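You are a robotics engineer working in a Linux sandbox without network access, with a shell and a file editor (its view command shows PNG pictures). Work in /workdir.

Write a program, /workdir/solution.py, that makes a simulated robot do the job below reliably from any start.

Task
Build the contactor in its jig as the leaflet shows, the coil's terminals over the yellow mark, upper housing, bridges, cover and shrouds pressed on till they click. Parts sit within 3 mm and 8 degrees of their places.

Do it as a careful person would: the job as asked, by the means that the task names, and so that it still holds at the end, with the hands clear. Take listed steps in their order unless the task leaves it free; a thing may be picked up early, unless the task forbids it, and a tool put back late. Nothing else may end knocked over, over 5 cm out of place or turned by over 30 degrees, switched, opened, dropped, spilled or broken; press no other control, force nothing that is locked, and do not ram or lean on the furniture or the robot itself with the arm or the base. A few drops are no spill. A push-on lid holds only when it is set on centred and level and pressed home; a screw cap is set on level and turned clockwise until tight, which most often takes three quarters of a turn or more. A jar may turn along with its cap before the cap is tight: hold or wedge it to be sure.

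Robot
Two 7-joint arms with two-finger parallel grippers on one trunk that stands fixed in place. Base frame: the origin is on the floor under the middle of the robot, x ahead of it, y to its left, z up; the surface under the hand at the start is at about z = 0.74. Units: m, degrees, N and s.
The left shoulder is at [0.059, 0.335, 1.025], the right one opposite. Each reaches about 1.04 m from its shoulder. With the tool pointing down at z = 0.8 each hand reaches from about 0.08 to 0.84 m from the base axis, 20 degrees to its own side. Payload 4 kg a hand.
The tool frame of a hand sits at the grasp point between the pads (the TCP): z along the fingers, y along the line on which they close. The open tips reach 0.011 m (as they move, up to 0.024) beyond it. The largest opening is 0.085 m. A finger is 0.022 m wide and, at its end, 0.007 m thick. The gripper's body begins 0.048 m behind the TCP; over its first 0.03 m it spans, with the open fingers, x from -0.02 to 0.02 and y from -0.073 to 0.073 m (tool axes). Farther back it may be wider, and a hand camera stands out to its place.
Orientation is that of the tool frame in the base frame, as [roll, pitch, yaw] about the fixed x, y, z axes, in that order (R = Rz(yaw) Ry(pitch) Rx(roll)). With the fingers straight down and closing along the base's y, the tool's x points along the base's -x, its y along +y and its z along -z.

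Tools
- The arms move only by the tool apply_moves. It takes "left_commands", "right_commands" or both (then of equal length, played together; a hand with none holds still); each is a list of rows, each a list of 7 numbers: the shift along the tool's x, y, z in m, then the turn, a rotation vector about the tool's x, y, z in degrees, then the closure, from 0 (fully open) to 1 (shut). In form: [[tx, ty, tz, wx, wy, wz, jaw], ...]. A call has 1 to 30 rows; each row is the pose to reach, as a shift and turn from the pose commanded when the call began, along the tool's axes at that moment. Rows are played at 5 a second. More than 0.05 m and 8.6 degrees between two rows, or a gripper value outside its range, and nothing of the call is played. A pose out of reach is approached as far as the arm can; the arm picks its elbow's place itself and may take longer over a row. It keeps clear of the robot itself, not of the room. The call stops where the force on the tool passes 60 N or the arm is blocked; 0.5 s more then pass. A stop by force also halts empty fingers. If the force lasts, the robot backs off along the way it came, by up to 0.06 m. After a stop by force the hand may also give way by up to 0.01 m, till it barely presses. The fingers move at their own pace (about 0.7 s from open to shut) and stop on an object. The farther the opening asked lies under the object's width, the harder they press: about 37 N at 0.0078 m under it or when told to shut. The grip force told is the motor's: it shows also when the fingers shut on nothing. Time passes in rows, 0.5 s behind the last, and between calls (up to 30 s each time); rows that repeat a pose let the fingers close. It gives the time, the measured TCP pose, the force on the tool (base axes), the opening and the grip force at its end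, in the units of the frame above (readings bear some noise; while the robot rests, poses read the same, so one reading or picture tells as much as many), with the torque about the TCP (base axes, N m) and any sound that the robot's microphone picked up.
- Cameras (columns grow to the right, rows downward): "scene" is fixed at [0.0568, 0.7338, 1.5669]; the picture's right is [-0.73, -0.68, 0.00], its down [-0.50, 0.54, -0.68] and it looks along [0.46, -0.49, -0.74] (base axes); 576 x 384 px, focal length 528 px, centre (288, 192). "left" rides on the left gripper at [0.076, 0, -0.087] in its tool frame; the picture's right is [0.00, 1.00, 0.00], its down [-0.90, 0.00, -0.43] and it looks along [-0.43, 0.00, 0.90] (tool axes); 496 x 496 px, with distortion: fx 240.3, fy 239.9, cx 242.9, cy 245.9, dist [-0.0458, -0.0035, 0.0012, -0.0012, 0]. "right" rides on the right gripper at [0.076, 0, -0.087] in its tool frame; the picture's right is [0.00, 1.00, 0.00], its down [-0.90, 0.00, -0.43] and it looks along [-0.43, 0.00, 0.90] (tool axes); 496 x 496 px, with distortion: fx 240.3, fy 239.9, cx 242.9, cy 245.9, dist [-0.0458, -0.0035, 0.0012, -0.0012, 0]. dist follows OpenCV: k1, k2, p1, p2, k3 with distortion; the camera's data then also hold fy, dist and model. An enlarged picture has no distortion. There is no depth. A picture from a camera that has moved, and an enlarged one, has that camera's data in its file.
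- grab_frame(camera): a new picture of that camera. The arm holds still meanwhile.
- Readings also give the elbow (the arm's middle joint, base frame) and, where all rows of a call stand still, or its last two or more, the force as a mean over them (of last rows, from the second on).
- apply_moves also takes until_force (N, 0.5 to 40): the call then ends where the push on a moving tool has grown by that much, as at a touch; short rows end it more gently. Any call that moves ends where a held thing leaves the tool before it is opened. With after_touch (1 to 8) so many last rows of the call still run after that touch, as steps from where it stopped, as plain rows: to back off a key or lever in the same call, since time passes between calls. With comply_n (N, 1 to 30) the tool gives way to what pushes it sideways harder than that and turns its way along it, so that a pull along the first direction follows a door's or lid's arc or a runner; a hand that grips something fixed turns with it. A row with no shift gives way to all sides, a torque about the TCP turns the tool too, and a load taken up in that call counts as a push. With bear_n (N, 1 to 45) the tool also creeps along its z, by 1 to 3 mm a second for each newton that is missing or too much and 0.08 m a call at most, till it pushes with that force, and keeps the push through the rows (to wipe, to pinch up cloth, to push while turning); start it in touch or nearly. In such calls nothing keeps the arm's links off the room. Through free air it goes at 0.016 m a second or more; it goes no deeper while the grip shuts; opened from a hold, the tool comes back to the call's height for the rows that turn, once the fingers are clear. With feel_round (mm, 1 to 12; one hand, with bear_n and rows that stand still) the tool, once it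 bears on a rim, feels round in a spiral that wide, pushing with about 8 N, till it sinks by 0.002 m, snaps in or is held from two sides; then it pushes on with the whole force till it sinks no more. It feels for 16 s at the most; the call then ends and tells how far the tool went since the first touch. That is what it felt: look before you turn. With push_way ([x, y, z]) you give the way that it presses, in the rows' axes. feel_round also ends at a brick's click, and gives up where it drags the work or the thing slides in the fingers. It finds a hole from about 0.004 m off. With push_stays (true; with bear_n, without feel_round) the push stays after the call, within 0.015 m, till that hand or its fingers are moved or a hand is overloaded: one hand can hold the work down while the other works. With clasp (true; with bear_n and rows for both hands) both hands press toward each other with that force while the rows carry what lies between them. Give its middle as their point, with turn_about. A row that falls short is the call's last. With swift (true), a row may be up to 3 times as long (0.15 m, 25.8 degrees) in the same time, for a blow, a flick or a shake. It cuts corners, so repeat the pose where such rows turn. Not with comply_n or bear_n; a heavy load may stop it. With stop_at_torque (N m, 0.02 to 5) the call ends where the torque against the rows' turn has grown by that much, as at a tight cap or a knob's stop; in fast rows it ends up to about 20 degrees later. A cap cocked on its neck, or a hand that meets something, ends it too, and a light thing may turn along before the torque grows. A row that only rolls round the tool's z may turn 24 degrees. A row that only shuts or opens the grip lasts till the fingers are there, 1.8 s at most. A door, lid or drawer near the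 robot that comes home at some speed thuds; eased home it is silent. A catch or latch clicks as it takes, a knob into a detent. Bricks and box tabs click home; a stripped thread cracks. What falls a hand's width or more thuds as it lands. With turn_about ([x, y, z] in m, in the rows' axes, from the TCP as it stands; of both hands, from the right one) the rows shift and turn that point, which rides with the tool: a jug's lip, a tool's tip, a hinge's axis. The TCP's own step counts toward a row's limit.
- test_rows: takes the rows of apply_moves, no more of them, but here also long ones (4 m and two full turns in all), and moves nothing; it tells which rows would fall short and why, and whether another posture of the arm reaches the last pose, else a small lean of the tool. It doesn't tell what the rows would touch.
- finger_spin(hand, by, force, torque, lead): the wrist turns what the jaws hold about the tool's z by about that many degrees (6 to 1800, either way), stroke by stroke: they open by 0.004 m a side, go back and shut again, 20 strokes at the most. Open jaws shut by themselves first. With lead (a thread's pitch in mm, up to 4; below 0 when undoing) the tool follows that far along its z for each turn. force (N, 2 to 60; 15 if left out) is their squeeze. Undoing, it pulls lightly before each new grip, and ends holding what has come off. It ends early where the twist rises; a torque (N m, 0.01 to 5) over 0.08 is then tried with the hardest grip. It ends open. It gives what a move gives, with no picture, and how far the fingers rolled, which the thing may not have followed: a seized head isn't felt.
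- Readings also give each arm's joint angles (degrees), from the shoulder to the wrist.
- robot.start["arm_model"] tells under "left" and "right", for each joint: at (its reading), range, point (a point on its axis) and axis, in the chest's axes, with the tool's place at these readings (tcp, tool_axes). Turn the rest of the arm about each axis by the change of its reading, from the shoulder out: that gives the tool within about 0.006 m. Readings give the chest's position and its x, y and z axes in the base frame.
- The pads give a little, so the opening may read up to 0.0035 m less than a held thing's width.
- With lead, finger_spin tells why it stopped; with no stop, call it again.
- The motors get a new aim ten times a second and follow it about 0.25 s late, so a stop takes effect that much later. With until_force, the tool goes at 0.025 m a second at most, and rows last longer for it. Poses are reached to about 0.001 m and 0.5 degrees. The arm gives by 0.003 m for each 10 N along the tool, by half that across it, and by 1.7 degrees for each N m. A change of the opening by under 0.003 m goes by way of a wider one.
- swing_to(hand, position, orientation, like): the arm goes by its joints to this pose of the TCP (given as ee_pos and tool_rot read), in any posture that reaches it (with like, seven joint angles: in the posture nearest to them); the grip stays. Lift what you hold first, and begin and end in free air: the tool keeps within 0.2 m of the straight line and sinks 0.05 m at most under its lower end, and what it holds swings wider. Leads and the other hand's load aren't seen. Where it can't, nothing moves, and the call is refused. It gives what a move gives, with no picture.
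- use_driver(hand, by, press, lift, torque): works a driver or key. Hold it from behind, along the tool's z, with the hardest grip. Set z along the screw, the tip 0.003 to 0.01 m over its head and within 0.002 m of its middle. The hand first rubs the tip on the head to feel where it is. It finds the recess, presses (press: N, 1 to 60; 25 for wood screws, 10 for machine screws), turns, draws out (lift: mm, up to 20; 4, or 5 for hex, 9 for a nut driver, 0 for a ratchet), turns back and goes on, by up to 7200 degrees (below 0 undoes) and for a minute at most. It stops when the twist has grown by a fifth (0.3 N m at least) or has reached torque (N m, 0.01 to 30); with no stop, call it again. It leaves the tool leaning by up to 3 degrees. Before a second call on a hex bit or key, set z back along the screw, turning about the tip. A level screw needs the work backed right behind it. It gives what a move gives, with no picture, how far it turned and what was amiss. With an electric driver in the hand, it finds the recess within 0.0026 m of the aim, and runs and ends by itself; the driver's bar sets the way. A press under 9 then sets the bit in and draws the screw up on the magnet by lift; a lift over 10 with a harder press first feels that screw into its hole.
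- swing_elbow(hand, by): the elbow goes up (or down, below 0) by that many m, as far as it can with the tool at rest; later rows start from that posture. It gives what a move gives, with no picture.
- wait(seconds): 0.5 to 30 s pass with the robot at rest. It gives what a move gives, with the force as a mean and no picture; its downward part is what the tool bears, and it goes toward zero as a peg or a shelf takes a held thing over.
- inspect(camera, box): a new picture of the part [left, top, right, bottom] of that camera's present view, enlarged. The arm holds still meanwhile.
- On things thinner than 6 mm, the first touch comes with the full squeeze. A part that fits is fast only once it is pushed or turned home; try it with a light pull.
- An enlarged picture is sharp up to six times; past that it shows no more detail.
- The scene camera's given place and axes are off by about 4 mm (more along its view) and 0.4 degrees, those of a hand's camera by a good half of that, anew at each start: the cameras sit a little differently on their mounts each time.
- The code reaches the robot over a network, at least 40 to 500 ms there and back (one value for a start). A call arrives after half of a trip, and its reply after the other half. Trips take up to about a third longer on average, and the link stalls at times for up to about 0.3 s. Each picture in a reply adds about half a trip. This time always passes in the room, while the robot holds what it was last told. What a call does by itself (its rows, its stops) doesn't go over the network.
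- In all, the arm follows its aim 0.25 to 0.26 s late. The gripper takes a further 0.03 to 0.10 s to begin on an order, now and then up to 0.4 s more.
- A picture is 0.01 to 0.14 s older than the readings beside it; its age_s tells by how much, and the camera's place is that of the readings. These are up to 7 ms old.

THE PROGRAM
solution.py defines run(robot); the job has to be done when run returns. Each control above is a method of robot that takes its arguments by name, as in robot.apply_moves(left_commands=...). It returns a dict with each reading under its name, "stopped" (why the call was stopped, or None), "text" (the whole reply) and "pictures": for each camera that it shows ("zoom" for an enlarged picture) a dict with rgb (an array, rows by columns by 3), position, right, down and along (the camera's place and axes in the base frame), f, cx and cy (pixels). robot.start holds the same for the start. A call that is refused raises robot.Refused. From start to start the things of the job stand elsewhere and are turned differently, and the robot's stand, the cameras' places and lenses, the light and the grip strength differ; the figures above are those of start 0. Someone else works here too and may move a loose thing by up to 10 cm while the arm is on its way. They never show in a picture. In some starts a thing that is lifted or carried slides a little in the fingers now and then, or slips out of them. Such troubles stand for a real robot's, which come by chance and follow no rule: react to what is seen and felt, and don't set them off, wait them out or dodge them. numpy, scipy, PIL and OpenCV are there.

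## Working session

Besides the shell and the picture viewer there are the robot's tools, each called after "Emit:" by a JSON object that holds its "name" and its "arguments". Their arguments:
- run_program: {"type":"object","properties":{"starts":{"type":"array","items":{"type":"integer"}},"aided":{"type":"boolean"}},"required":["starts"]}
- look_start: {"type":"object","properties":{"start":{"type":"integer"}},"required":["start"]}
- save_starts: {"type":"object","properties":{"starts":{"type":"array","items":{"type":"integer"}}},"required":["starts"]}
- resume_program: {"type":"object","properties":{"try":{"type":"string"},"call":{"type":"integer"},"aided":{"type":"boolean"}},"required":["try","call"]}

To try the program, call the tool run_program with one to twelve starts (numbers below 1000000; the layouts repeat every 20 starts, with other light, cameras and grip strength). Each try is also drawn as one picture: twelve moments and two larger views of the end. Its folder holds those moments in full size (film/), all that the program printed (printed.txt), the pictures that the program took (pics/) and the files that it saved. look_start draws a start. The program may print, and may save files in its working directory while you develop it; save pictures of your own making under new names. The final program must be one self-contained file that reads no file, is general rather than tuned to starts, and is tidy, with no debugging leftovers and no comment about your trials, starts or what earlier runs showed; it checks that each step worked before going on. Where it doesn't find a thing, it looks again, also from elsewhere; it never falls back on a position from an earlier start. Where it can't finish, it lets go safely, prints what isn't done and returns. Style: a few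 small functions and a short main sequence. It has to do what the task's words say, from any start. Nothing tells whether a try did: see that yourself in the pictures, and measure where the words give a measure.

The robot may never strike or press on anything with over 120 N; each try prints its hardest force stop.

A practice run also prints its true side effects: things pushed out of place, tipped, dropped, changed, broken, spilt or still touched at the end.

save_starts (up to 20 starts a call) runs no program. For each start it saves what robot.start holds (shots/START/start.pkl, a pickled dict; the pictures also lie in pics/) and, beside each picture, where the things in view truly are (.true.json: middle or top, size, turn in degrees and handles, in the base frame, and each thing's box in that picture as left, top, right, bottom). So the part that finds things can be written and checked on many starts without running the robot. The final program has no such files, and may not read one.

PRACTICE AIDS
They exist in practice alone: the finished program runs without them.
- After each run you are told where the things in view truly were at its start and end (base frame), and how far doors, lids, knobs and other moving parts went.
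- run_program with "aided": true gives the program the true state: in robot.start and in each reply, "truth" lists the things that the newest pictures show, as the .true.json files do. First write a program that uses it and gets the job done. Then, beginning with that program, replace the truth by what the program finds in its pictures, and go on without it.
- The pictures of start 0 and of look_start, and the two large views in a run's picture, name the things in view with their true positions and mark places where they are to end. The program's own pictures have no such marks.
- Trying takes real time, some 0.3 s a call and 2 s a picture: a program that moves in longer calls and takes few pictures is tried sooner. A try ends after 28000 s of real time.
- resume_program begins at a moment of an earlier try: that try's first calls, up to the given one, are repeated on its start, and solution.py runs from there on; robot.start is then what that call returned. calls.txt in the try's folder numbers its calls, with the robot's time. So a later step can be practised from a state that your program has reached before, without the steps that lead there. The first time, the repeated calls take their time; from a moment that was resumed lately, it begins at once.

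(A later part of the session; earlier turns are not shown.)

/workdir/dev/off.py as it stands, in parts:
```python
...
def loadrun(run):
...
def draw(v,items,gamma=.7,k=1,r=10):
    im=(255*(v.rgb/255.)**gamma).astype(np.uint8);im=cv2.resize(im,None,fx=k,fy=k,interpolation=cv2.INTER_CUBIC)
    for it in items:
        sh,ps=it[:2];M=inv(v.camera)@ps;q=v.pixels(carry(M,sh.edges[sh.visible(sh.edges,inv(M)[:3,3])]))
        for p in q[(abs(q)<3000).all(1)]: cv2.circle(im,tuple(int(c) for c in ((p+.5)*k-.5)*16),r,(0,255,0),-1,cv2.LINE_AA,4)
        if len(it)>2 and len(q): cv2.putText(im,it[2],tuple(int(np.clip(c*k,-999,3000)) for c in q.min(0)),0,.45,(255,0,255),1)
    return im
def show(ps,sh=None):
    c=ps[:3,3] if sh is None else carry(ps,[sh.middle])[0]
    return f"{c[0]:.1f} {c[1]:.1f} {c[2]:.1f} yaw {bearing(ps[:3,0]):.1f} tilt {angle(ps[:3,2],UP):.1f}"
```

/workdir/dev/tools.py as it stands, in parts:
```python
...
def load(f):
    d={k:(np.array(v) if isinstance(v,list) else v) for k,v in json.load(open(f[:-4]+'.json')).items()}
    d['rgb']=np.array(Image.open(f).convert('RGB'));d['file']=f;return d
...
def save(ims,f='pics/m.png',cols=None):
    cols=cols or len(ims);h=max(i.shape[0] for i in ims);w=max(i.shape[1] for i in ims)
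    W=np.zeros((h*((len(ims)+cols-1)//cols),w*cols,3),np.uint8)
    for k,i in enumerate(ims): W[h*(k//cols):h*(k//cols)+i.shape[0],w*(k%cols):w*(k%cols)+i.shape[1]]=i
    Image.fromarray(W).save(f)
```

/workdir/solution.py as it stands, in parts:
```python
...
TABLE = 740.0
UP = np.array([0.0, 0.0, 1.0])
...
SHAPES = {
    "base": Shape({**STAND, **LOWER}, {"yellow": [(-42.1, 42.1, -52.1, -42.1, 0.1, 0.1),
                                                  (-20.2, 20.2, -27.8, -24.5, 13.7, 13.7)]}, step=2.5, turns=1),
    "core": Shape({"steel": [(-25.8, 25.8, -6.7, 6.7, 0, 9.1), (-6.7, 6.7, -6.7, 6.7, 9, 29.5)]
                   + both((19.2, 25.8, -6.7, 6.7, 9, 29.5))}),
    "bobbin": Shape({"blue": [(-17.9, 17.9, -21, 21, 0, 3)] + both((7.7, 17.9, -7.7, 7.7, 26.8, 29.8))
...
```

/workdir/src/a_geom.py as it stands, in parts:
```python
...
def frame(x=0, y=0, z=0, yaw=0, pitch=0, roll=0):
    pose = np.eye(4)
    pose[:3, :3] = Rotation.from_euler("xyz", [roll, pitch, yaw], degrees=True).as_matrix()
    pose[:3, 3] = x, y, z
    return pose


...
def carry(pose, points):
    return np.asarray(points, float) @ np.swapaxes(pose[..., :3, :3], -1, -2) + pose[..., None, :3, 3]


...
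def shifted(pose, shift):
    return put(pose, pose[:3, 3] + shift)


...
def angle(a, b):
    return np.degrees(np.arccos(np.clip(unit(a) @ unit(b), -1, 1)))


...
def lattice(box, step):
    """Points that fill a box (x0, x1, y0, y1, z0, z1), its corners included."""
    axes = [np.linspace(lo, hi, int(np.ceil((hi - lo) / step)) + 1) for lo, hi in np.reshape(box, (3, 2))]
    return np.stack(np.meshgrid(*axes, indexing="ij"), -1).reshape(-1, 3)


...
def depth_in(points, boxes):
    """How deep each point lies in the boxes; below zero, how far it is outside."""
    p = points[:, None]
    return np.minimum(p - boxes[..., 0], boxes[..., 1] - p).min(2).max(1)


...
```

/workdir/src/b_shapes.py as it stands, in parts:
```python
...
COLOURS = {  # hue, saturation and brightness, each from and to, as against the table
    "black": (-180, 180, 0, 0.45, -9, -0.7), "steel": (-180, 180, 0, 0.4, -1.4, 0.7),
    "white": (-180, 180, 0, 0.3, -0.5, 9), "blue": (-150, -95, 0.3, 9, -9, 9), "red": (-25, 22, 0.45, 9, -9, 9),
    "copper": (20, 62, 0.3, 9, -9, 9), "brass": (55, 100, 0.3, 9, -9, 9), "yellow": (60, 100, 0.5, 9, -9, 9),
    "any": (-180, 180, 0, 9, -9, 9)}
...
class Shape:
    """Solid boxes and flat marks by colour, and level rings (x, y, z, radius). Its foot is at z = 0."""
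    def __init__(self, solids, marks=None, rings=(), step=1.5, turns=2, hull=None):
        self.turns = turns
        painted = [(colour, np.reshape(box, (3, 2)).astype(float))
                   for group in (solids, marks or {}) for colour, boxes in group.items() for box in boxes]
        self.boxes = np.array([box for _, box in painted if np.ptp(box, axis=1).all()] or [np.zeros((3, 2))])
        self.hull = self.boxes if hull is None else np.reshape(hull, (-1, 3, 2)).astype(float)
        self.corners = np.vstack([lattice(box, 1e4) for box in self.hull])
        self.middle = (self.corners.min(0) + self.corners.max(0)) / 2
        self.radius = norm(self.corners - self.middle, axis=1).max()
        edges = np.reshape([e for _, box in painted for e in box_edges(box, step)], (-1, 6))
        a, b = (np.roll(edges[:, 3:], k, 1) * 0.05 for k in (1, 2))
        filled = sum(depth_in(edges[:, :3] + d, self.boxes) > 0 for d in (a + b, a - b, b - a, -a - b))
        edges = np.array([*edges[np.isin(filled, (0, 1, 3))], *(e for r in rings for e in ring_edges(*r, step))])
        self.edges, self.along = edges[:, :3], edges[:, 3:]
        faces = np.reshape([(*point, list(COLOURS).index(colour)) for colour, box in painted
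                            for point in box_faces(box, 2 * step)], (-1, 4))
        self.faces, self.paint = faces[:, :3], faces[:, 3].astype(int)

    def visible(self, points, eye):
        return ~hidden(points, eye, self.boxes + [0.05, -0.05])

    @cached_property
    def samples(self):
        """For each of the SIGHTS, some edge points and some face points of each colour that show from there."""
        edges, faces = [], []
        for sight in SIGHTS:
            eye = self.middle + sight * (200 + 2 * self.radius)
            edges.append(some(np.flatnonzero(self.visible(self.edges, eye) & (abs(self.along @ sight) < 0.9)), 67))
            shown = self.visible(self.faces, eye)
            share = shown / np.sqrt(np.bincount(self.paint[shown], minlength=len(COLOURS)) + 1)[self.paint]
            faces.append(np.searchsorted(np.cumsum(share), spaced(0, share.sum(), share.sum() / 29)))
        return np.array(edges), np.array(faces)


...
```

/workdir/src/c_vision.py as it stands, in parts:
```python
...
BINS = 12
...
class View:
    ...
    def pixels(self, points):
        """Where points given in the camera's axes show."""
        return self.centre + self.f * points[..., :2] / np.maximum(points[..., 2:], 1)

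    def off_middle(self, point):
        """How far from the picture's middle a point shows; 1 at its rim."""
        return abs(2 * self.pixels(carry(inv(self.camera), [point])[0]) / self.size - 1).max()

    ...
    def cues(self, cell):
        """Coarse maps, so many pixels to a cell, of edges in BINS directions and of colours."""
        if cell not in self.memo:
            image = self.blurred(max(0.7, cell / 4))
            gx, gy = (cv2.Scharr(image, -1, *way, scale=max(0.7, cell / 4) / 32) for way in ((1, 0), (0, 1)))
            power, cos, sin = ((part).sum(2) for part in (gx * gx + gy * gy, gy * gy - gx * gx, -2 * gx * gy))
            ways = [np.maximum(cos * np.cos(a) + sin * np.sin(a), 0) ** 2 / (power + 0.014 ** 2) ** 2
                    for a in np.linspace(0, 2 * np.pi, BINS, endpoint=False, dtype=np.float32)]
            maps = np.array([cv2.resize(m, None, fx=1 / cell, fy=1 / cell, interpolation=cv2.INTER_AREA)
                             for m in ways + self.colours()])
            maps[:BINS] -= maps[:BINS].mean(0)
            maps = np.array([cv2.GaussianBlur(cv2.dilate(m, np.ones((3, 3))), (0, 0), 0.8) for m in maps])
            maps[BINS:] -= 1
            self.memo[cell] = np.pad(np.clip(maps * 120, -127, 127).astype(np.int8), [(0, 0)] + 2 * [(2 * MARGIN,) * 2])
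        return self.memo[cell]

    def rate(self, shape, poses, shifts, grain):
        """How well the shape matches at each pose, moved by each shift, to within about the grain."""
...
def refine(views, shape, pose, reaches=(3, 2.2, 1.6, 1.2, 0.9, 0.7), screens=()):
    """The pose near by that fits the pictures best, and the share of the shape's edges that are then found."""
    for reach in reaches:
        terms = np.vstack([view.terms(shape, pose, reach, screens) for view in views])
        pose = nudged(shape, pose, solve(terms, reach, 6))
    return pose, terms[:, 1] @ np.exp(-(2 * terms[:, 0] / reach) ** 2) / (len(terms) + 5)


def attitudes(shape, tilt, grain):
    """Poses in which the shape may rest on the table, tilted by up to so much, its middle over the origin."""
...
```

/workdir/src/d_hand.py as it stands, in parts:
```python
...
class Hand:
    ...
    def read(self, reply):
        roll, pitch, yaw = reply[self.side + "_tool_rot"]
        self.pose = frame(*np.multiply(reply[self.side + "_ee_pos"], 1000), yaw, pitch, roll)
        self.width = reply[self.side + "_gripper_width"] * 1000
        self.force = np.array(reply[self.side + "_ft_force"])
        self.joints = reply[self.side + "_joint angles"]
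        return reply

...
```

View /workdir/pics/m.png

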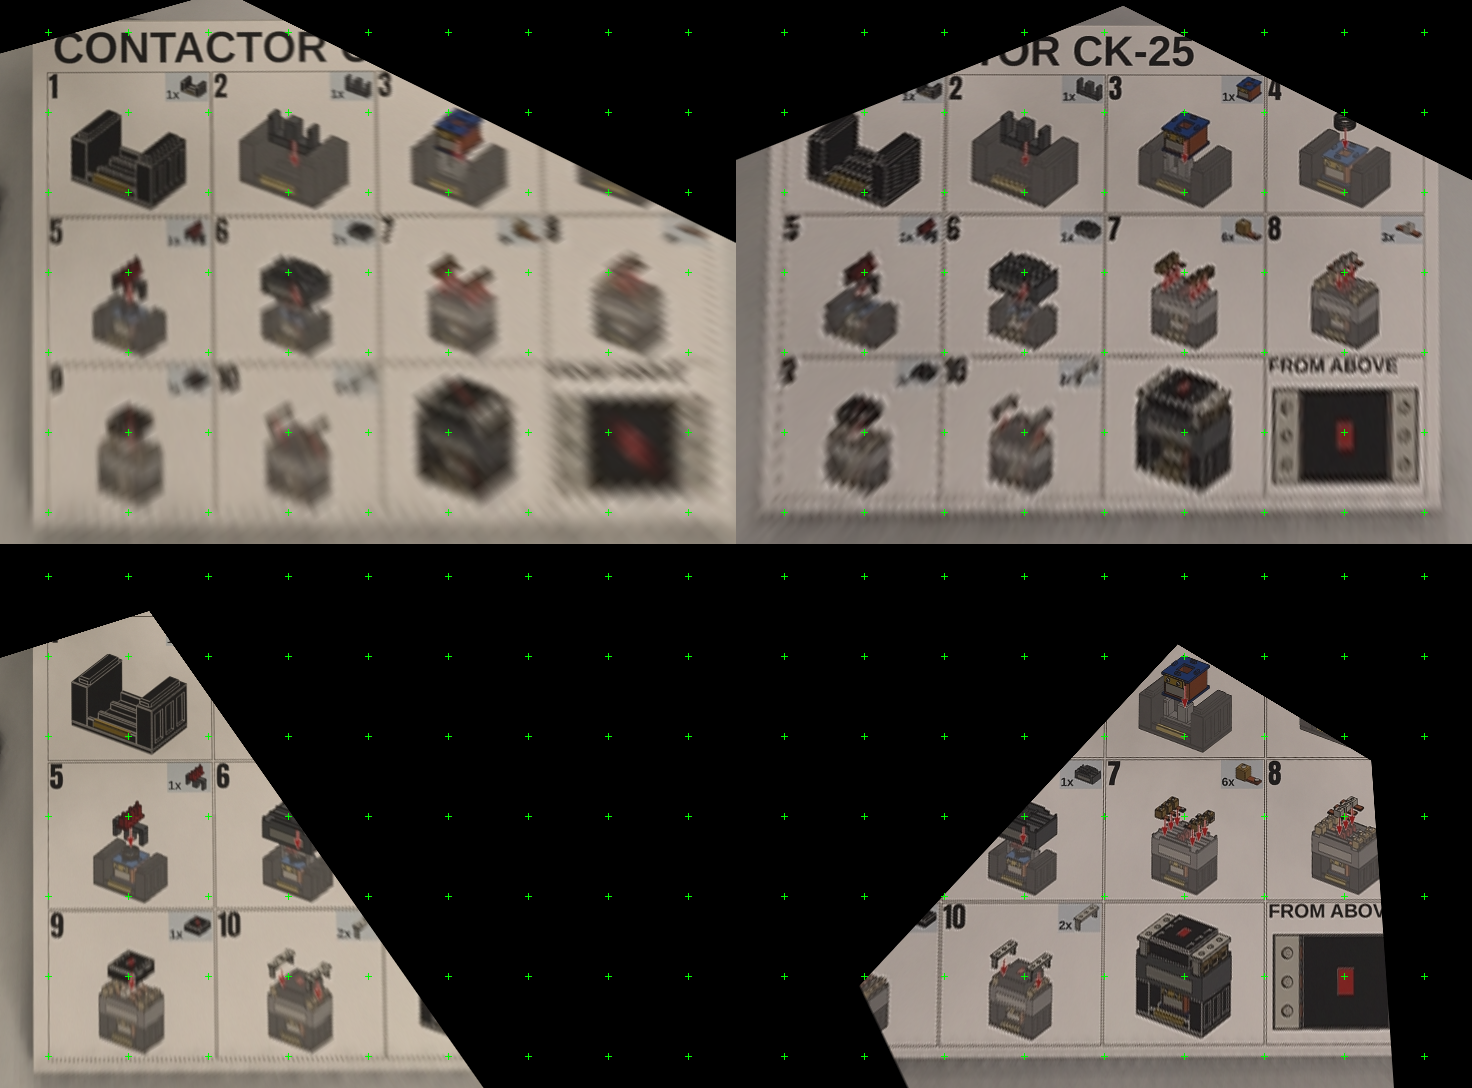

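```bash
cd /workdir && python - <<'E'
s=open('src/b_shapes.py').read()
s+='''LEAFLET = Shape({"any": [(-210, 210, 0, 308, -3, 0)]},
                {"white": [(x, x + 100, y, y + 89, 0.1, 0.1) for x in (-200, -100, 0, 100) for y in (10, 99, 188)],
                 "black": [(123, 178, 22, 78, 0.2, 0.2), (25, 75, 25, 75, 0.2, 0.2), (-183, -118, 205, 232, 0.2, 0.2)]},
                step=9, turns=1, hull=[(-210, 210, 0, 308, -130, 0)])
'''
s=s.replace('''            shown = self.visible(self.faces, eye)''','''            shown = self.visible(self.faces, eye) & ~self.covered''')
s=s.replace('''        self.faces, self.paint = faces[:, :3], faces[:, 3].astype(int)
''','''        self.faces, self.paint = faces[:, :3], faces[:, 3].astype(int)
        self.covered = np.zeros(len(faces), bool)
        for colour, box in painted:
            self.covered |= (depth_in(self.faces, box[None]) > -0.35) & (self.paint != list(COLOURS).index(colour)) & (np.ptp(box, axis=1).min() == 0)
''')
open('src/b_shapes.py','w').write(s)
E
cd dev && cat > t2.py <<'E'
from off import *
ims=[]
for run in ('008_start1','008_start5'):
    V,T,H=loadrun(run);W=[v for v in V if v.tag=='wide'];t=time.time()
    shifts=lattice((-10,10,-10,10,0,0),5);out=[]
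    turns=np.array([frame(z=TABLE,yaw=y,roll=60.5) for y in range(-116,-63,2)])
    for x,y in product(range(550,950,25),range(-400,401,25)):
        P=frame(x,y)@turns;r=sum(v.rate(LEAFLET,P,shifts,5) for v in W)/2;i,j=np.unravel_index(r.argmax(),r.shape);out.append((r[i,j],shifted(P[i],shifts[j])))
    out.sort(key=lambda o:-o[0]);print(time.time()-t)
    for s,p in out[:6]: print(round(s,2),show(p))
    ims+=[draw(v,[(LEAFLET,out[0][1])],r=16) for v in W]
tools.save(ims,'../pics/m.png',4)
E
python t2.py
```

```text
1.5876514911651611
0.35 670.0 -60.0 740.0 yaw -84.0 tilt 60.5
0.34 670.0 -65.0 740.0 yaw -82.0 tilt 60.5
0.32 660.0 -55.0 740.0 yaw -86.0 tilt 60.5
0.29 660.0 -70.0 740.0 yaw -78.0 tilt 60.5
0.29 660.0 -35.0 740.0 yaw -86.0 tilt 60.5
0.28 670.0 -35.0 740.0 yaw -84.0 tilt 60.5
1.3100502490997314
0.27 795.0 -5.0 740.0 yaw -96.0 tilt 60.5
0.26 785.0 -5.0 740.0 yaw -94.0 tilt 60.5
0.23 795.0 -15.0 740.0 yaw -94.0 tilt 60.5
0.23 795.0 15.0 740.0 yaw -96.0 tilt 60.5
0.22 785.0 -15.0 740.0 yaw -94.0 tilt 60.5
0.21 785.0 20.0 740.0 yaw -96.0 tilt 60.5
```

```bash
cd /workdir && python - <<'E'
s=open('src/c_vision.py').read()
s=s.replace('''            maps[:BINS] -= maps[:BINS].mean(0)
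''','''            maps[BINS:] *= np.maximum(0, 1 - 2 * maps[:BINS].mean(0))
            maps[:BINS] -= maps[:BINS].mean(0)
''')
s+='''

def best_poses(views, shape, poses, shifts, grain, count=1):
    """The shifted poses that match the pictures best, as (score, pose), no two turned alike."""
    scores = sum(view.rate(shape, poses, shifts, grain) for view in views) / len(views)
    tops, found = scores.max(1), []
    for _ in range(count):
        k = tops.argmax()
        found.append((tops[k], shifted(poses[k], shifts[scores[k].argmax()])))
        tops[np.einsum("nij,ij->n", poses[:, :3, :3], poses[k, :3, :3]) > 2.7] = -1
    return found


def middle_of(shape, pose):
    return carry(pose, [shape.middle])[0]


def judged(views, shape, pose, reaches, grain):
    """A pose refined, with a score of its edges and colours."""
    pose, share = refine(views, shape, pose, reaches)
    colours = np.mean([view.rate(shape, pose[None], np.zeros((1, 3)), grain) for view in views])
    sunk = abs(carry(pose, shape.corners)[:, 2].min() - TABLE - 4) - 10
    return (share + colours) / 2 - max(0, sunk) / 100, pose


def scan(tiles, shape, cells, tilt, count):
    """Likely poses of a shape in pictures from high up, given the places to try; as (score, pose), the best first."""
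    def search(cell, turns):
        tile = min(tiles, key=lambda view: view.off_middle(cell + shape.middle * UP))
        return *best_poses([tile], shape, frame(*cell[:2]) @ turns, shifts, 1.4)[0], cell, tile

    shifts = lattice((-19.5, 19.5, -19.5, 19.5, 4, 4), 2.8)
    upright, tilted = attitudes(shape, 0, 1.6), attitudes(shape, tilt, 1.6)
    rough = sorted((search(cell, upright) for cell in cells), key=lambda found: -found[0])
    closer = [search(cell, tilted) for _, _, cell, _ in rough[:count]]
    found = []
    for _, pose, _, tile in closer:
        score, fitted = judged([tile], shape, pose, (3, 2.2, 1.6, 1.2, 1.0), 1.0)
        found.append((score, fitted))
    return sorted(found, key=lambda found: -found[0])
'''
open('src/c_vision.py','w').write(s)
E
cd dev && cat > t1.py <<'E'
from off import *
COUNT={'base':1,'armature':1,'bobbin':1,'cover':1,'housing':1,'bridge':3,'contact':6,'spring':1,'shroud':2,'core':1}
TILT={'base':0,'contact':180,'bridge':60,'spring':30}
def findleaf(W):
    shifts=lattice((-10,10,-10,10,0,0),5)
    turns=np.array([frame(z=TABLE,yaw=y,roll=60.5) for y in range(-116,-63,2)])
    return max((best_poses(W,LEAFLET,frame(x,y)@turns,shifts,5)[0] for x,y in product(range(550,950,25),range(-400,401,25))),key=lambda f:f[0])
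for run in sys.argv[1:]:
    V,T,H=loadrun(run);S=[v for v in V if v.tag=='survey'];print(run)
    s,leaf=findleaf([v for v in V if v.tag=='wide']);known=[(LEAFLET,leaf)]
    def free(c,m): return all(depth_in(carry(inv(p),[c])*([1,1,0] if sh is not LEAFLET else 1),np.array([[sh.corners.min(0),sh.corners.max(0)]]).transpose(0,2,1)+[[0,0],[0,0],[-50*(sh is not LEAFLET),0]])[0]<m for sh,p in known)
    for name,n in COUNT.items():
        sh=SHAPES[name];t=time.time()
        cells=[c for c in lattice((260,890,-610,610,TABLE,TABLE),40) if free(c+10*UP,22)]
        F=scan(S,sh,cells,TILT.get(name,18),8+6*n if name!='base' else 3);tt=[c for m,c,_ in T if m==name];o=[];k=0;seen=[]
        for s,p in F:
            c=middle_of(sh,p)
            if not free(c,-4) or any(norm(c-d)<15 for d in seen): continue
            seen.append(c)
            o.append(f"{s:.2f}{'*' if any(norm((c-q)[:2])<10 for q in tt) else '(%d,%d)'%tuple(c[:2])}"+(f'/{angle(p[:3,2],UP):.0f}' if angle(p[:3,2],UP)>20 else '')+(' |' if k==n-1 else ''))
            if k<n: known.append((sh,p))
            k+=1
            if k>n+1: break
        print(f'  {name} {time.time()-t:.1f}s',*o)
E
python t1.py 008_start1 008_start5
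```

```text
008_start1
  base 13.1s 0.61(489,-26) |
  armature 2.9s 0.57* | 0.35(543,186) 0.33(861,188)
  bobbin 3.9s 0.58* | 0.42(884,-47) 0.32(885,192)
  cover 1.6s 0.56* | 0.40(542,201) 0.33(845,-51)
  housing 7.8s 0.58* | 0.26(519,-131) 0.24(495,-131)
  bridge 2.3s 0.68* 0.68* 0.67* | 0.55(326,216)/25 0.50(330,-275)/47
  contact 8.1s 0.63* 0.62*/170 0.61*/170 0.57*/101 0.55*/84 0.54*/157 | 0.48(330,-274)/82 0.47(325,253)/97
  spring 0.6s 0.64* | 0.38(333,-4) 0.37(856,-42)
  shroud 1.7s 0.73(598,-38) 0.66* | 0.49(323,265) 0.49(329,-316)
  core 2.2s 0.56(329,-297) | 0.55* 0.55(325,243)
008_start5
  base 7.1s 0.65(590,-23) |
  armature 1.8s 0.52* | 0.33(715,65) 0.26(440,294)
  bobbin 2.4s 0.48* | 0.31(678,-180) 0.30(437,-182)
  cover 1.7s 0.52* | 0.37(712,82) 0.35(721,44)
  housing 3.3s 0.55* | 0.26(594,-130) 0.22(788,-93)
  bridge 1.8s 0.74* 0.64* 0.60*/46 | 0.51(445,298)/26 0.46(440,260)/21
  contact 7.7s 0.68*/70 0.65*/137 0.63*/85 0.59* 0.58*/168 0.56*/97 | 0.52(449,322)/147 0.49(446,298)/145
  spring 0.6s 0.63* |
  shroud 1.6s 0.74* 0.73(663,-368) | 0.56(440,274) 0.52(427,-291)
  core 1.5s 0.63* | 0.55(442,310) 0.52(436,253)
```

```bash
cd /workdir && python - <<'E'
import json,glob
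seen=0
for f in sorted(glob.glob('shots/*/pics/*.true.json')):
    d=json.load(open(f));d=d if isinstance(d,list) else d.get('things',d)
    for t in d:
        if 'board' in t['name'] or 'lower' in t['name']: print(f,{k:t[k] for k in t if k not in('box',)});seen+=1
    if seen>8:break
E
cd dev; cat > t2.py <<'E'
from off import *
def rect(vs,ps,x0,x1,y0,y1,s):
    X,Y=np.meshgrid(np.arange(x0,x1,1/s),np.arange(y1,y0,-1/s));P=np.dstack([X,Y,0*X]);best=np.full(X.shape,9.);im=np.zeros(X.shape+(3,),np.uint8)
    for v in vs:
        q=np.float32(v.pixels(carry(inv(v.camera)@ps,P)));d=abs(q/248-1).max(2);m=(d<best)&(d<1);best[m]=d[m]
        im[m]=cv2.remap(v.rgb,q,None,cv2.INTER_LINEAR)[m]
    for x in range(int(np.ceil(x0/50))*50,x1,50):
        for y in range(int(np.ceil(y0/50))*50,y1,50): cv2.drawMarker(im,(int((x-x0)*s),int((y1-y)*s)),(0,255,0) if x%500 and y else (255,0,0),0,6)
    return im
if __name__=='__main__':
  tools.save([rect([v for v in loadrun(r)[0] if v.tag=='survey'],frame(0,0,748,yaw=-90),-600,600,250,850,1.3) for r in ('008_start1','008_start5')],'../pics/m.png',1)
E
python t2.py
```

```text
(no output)
```

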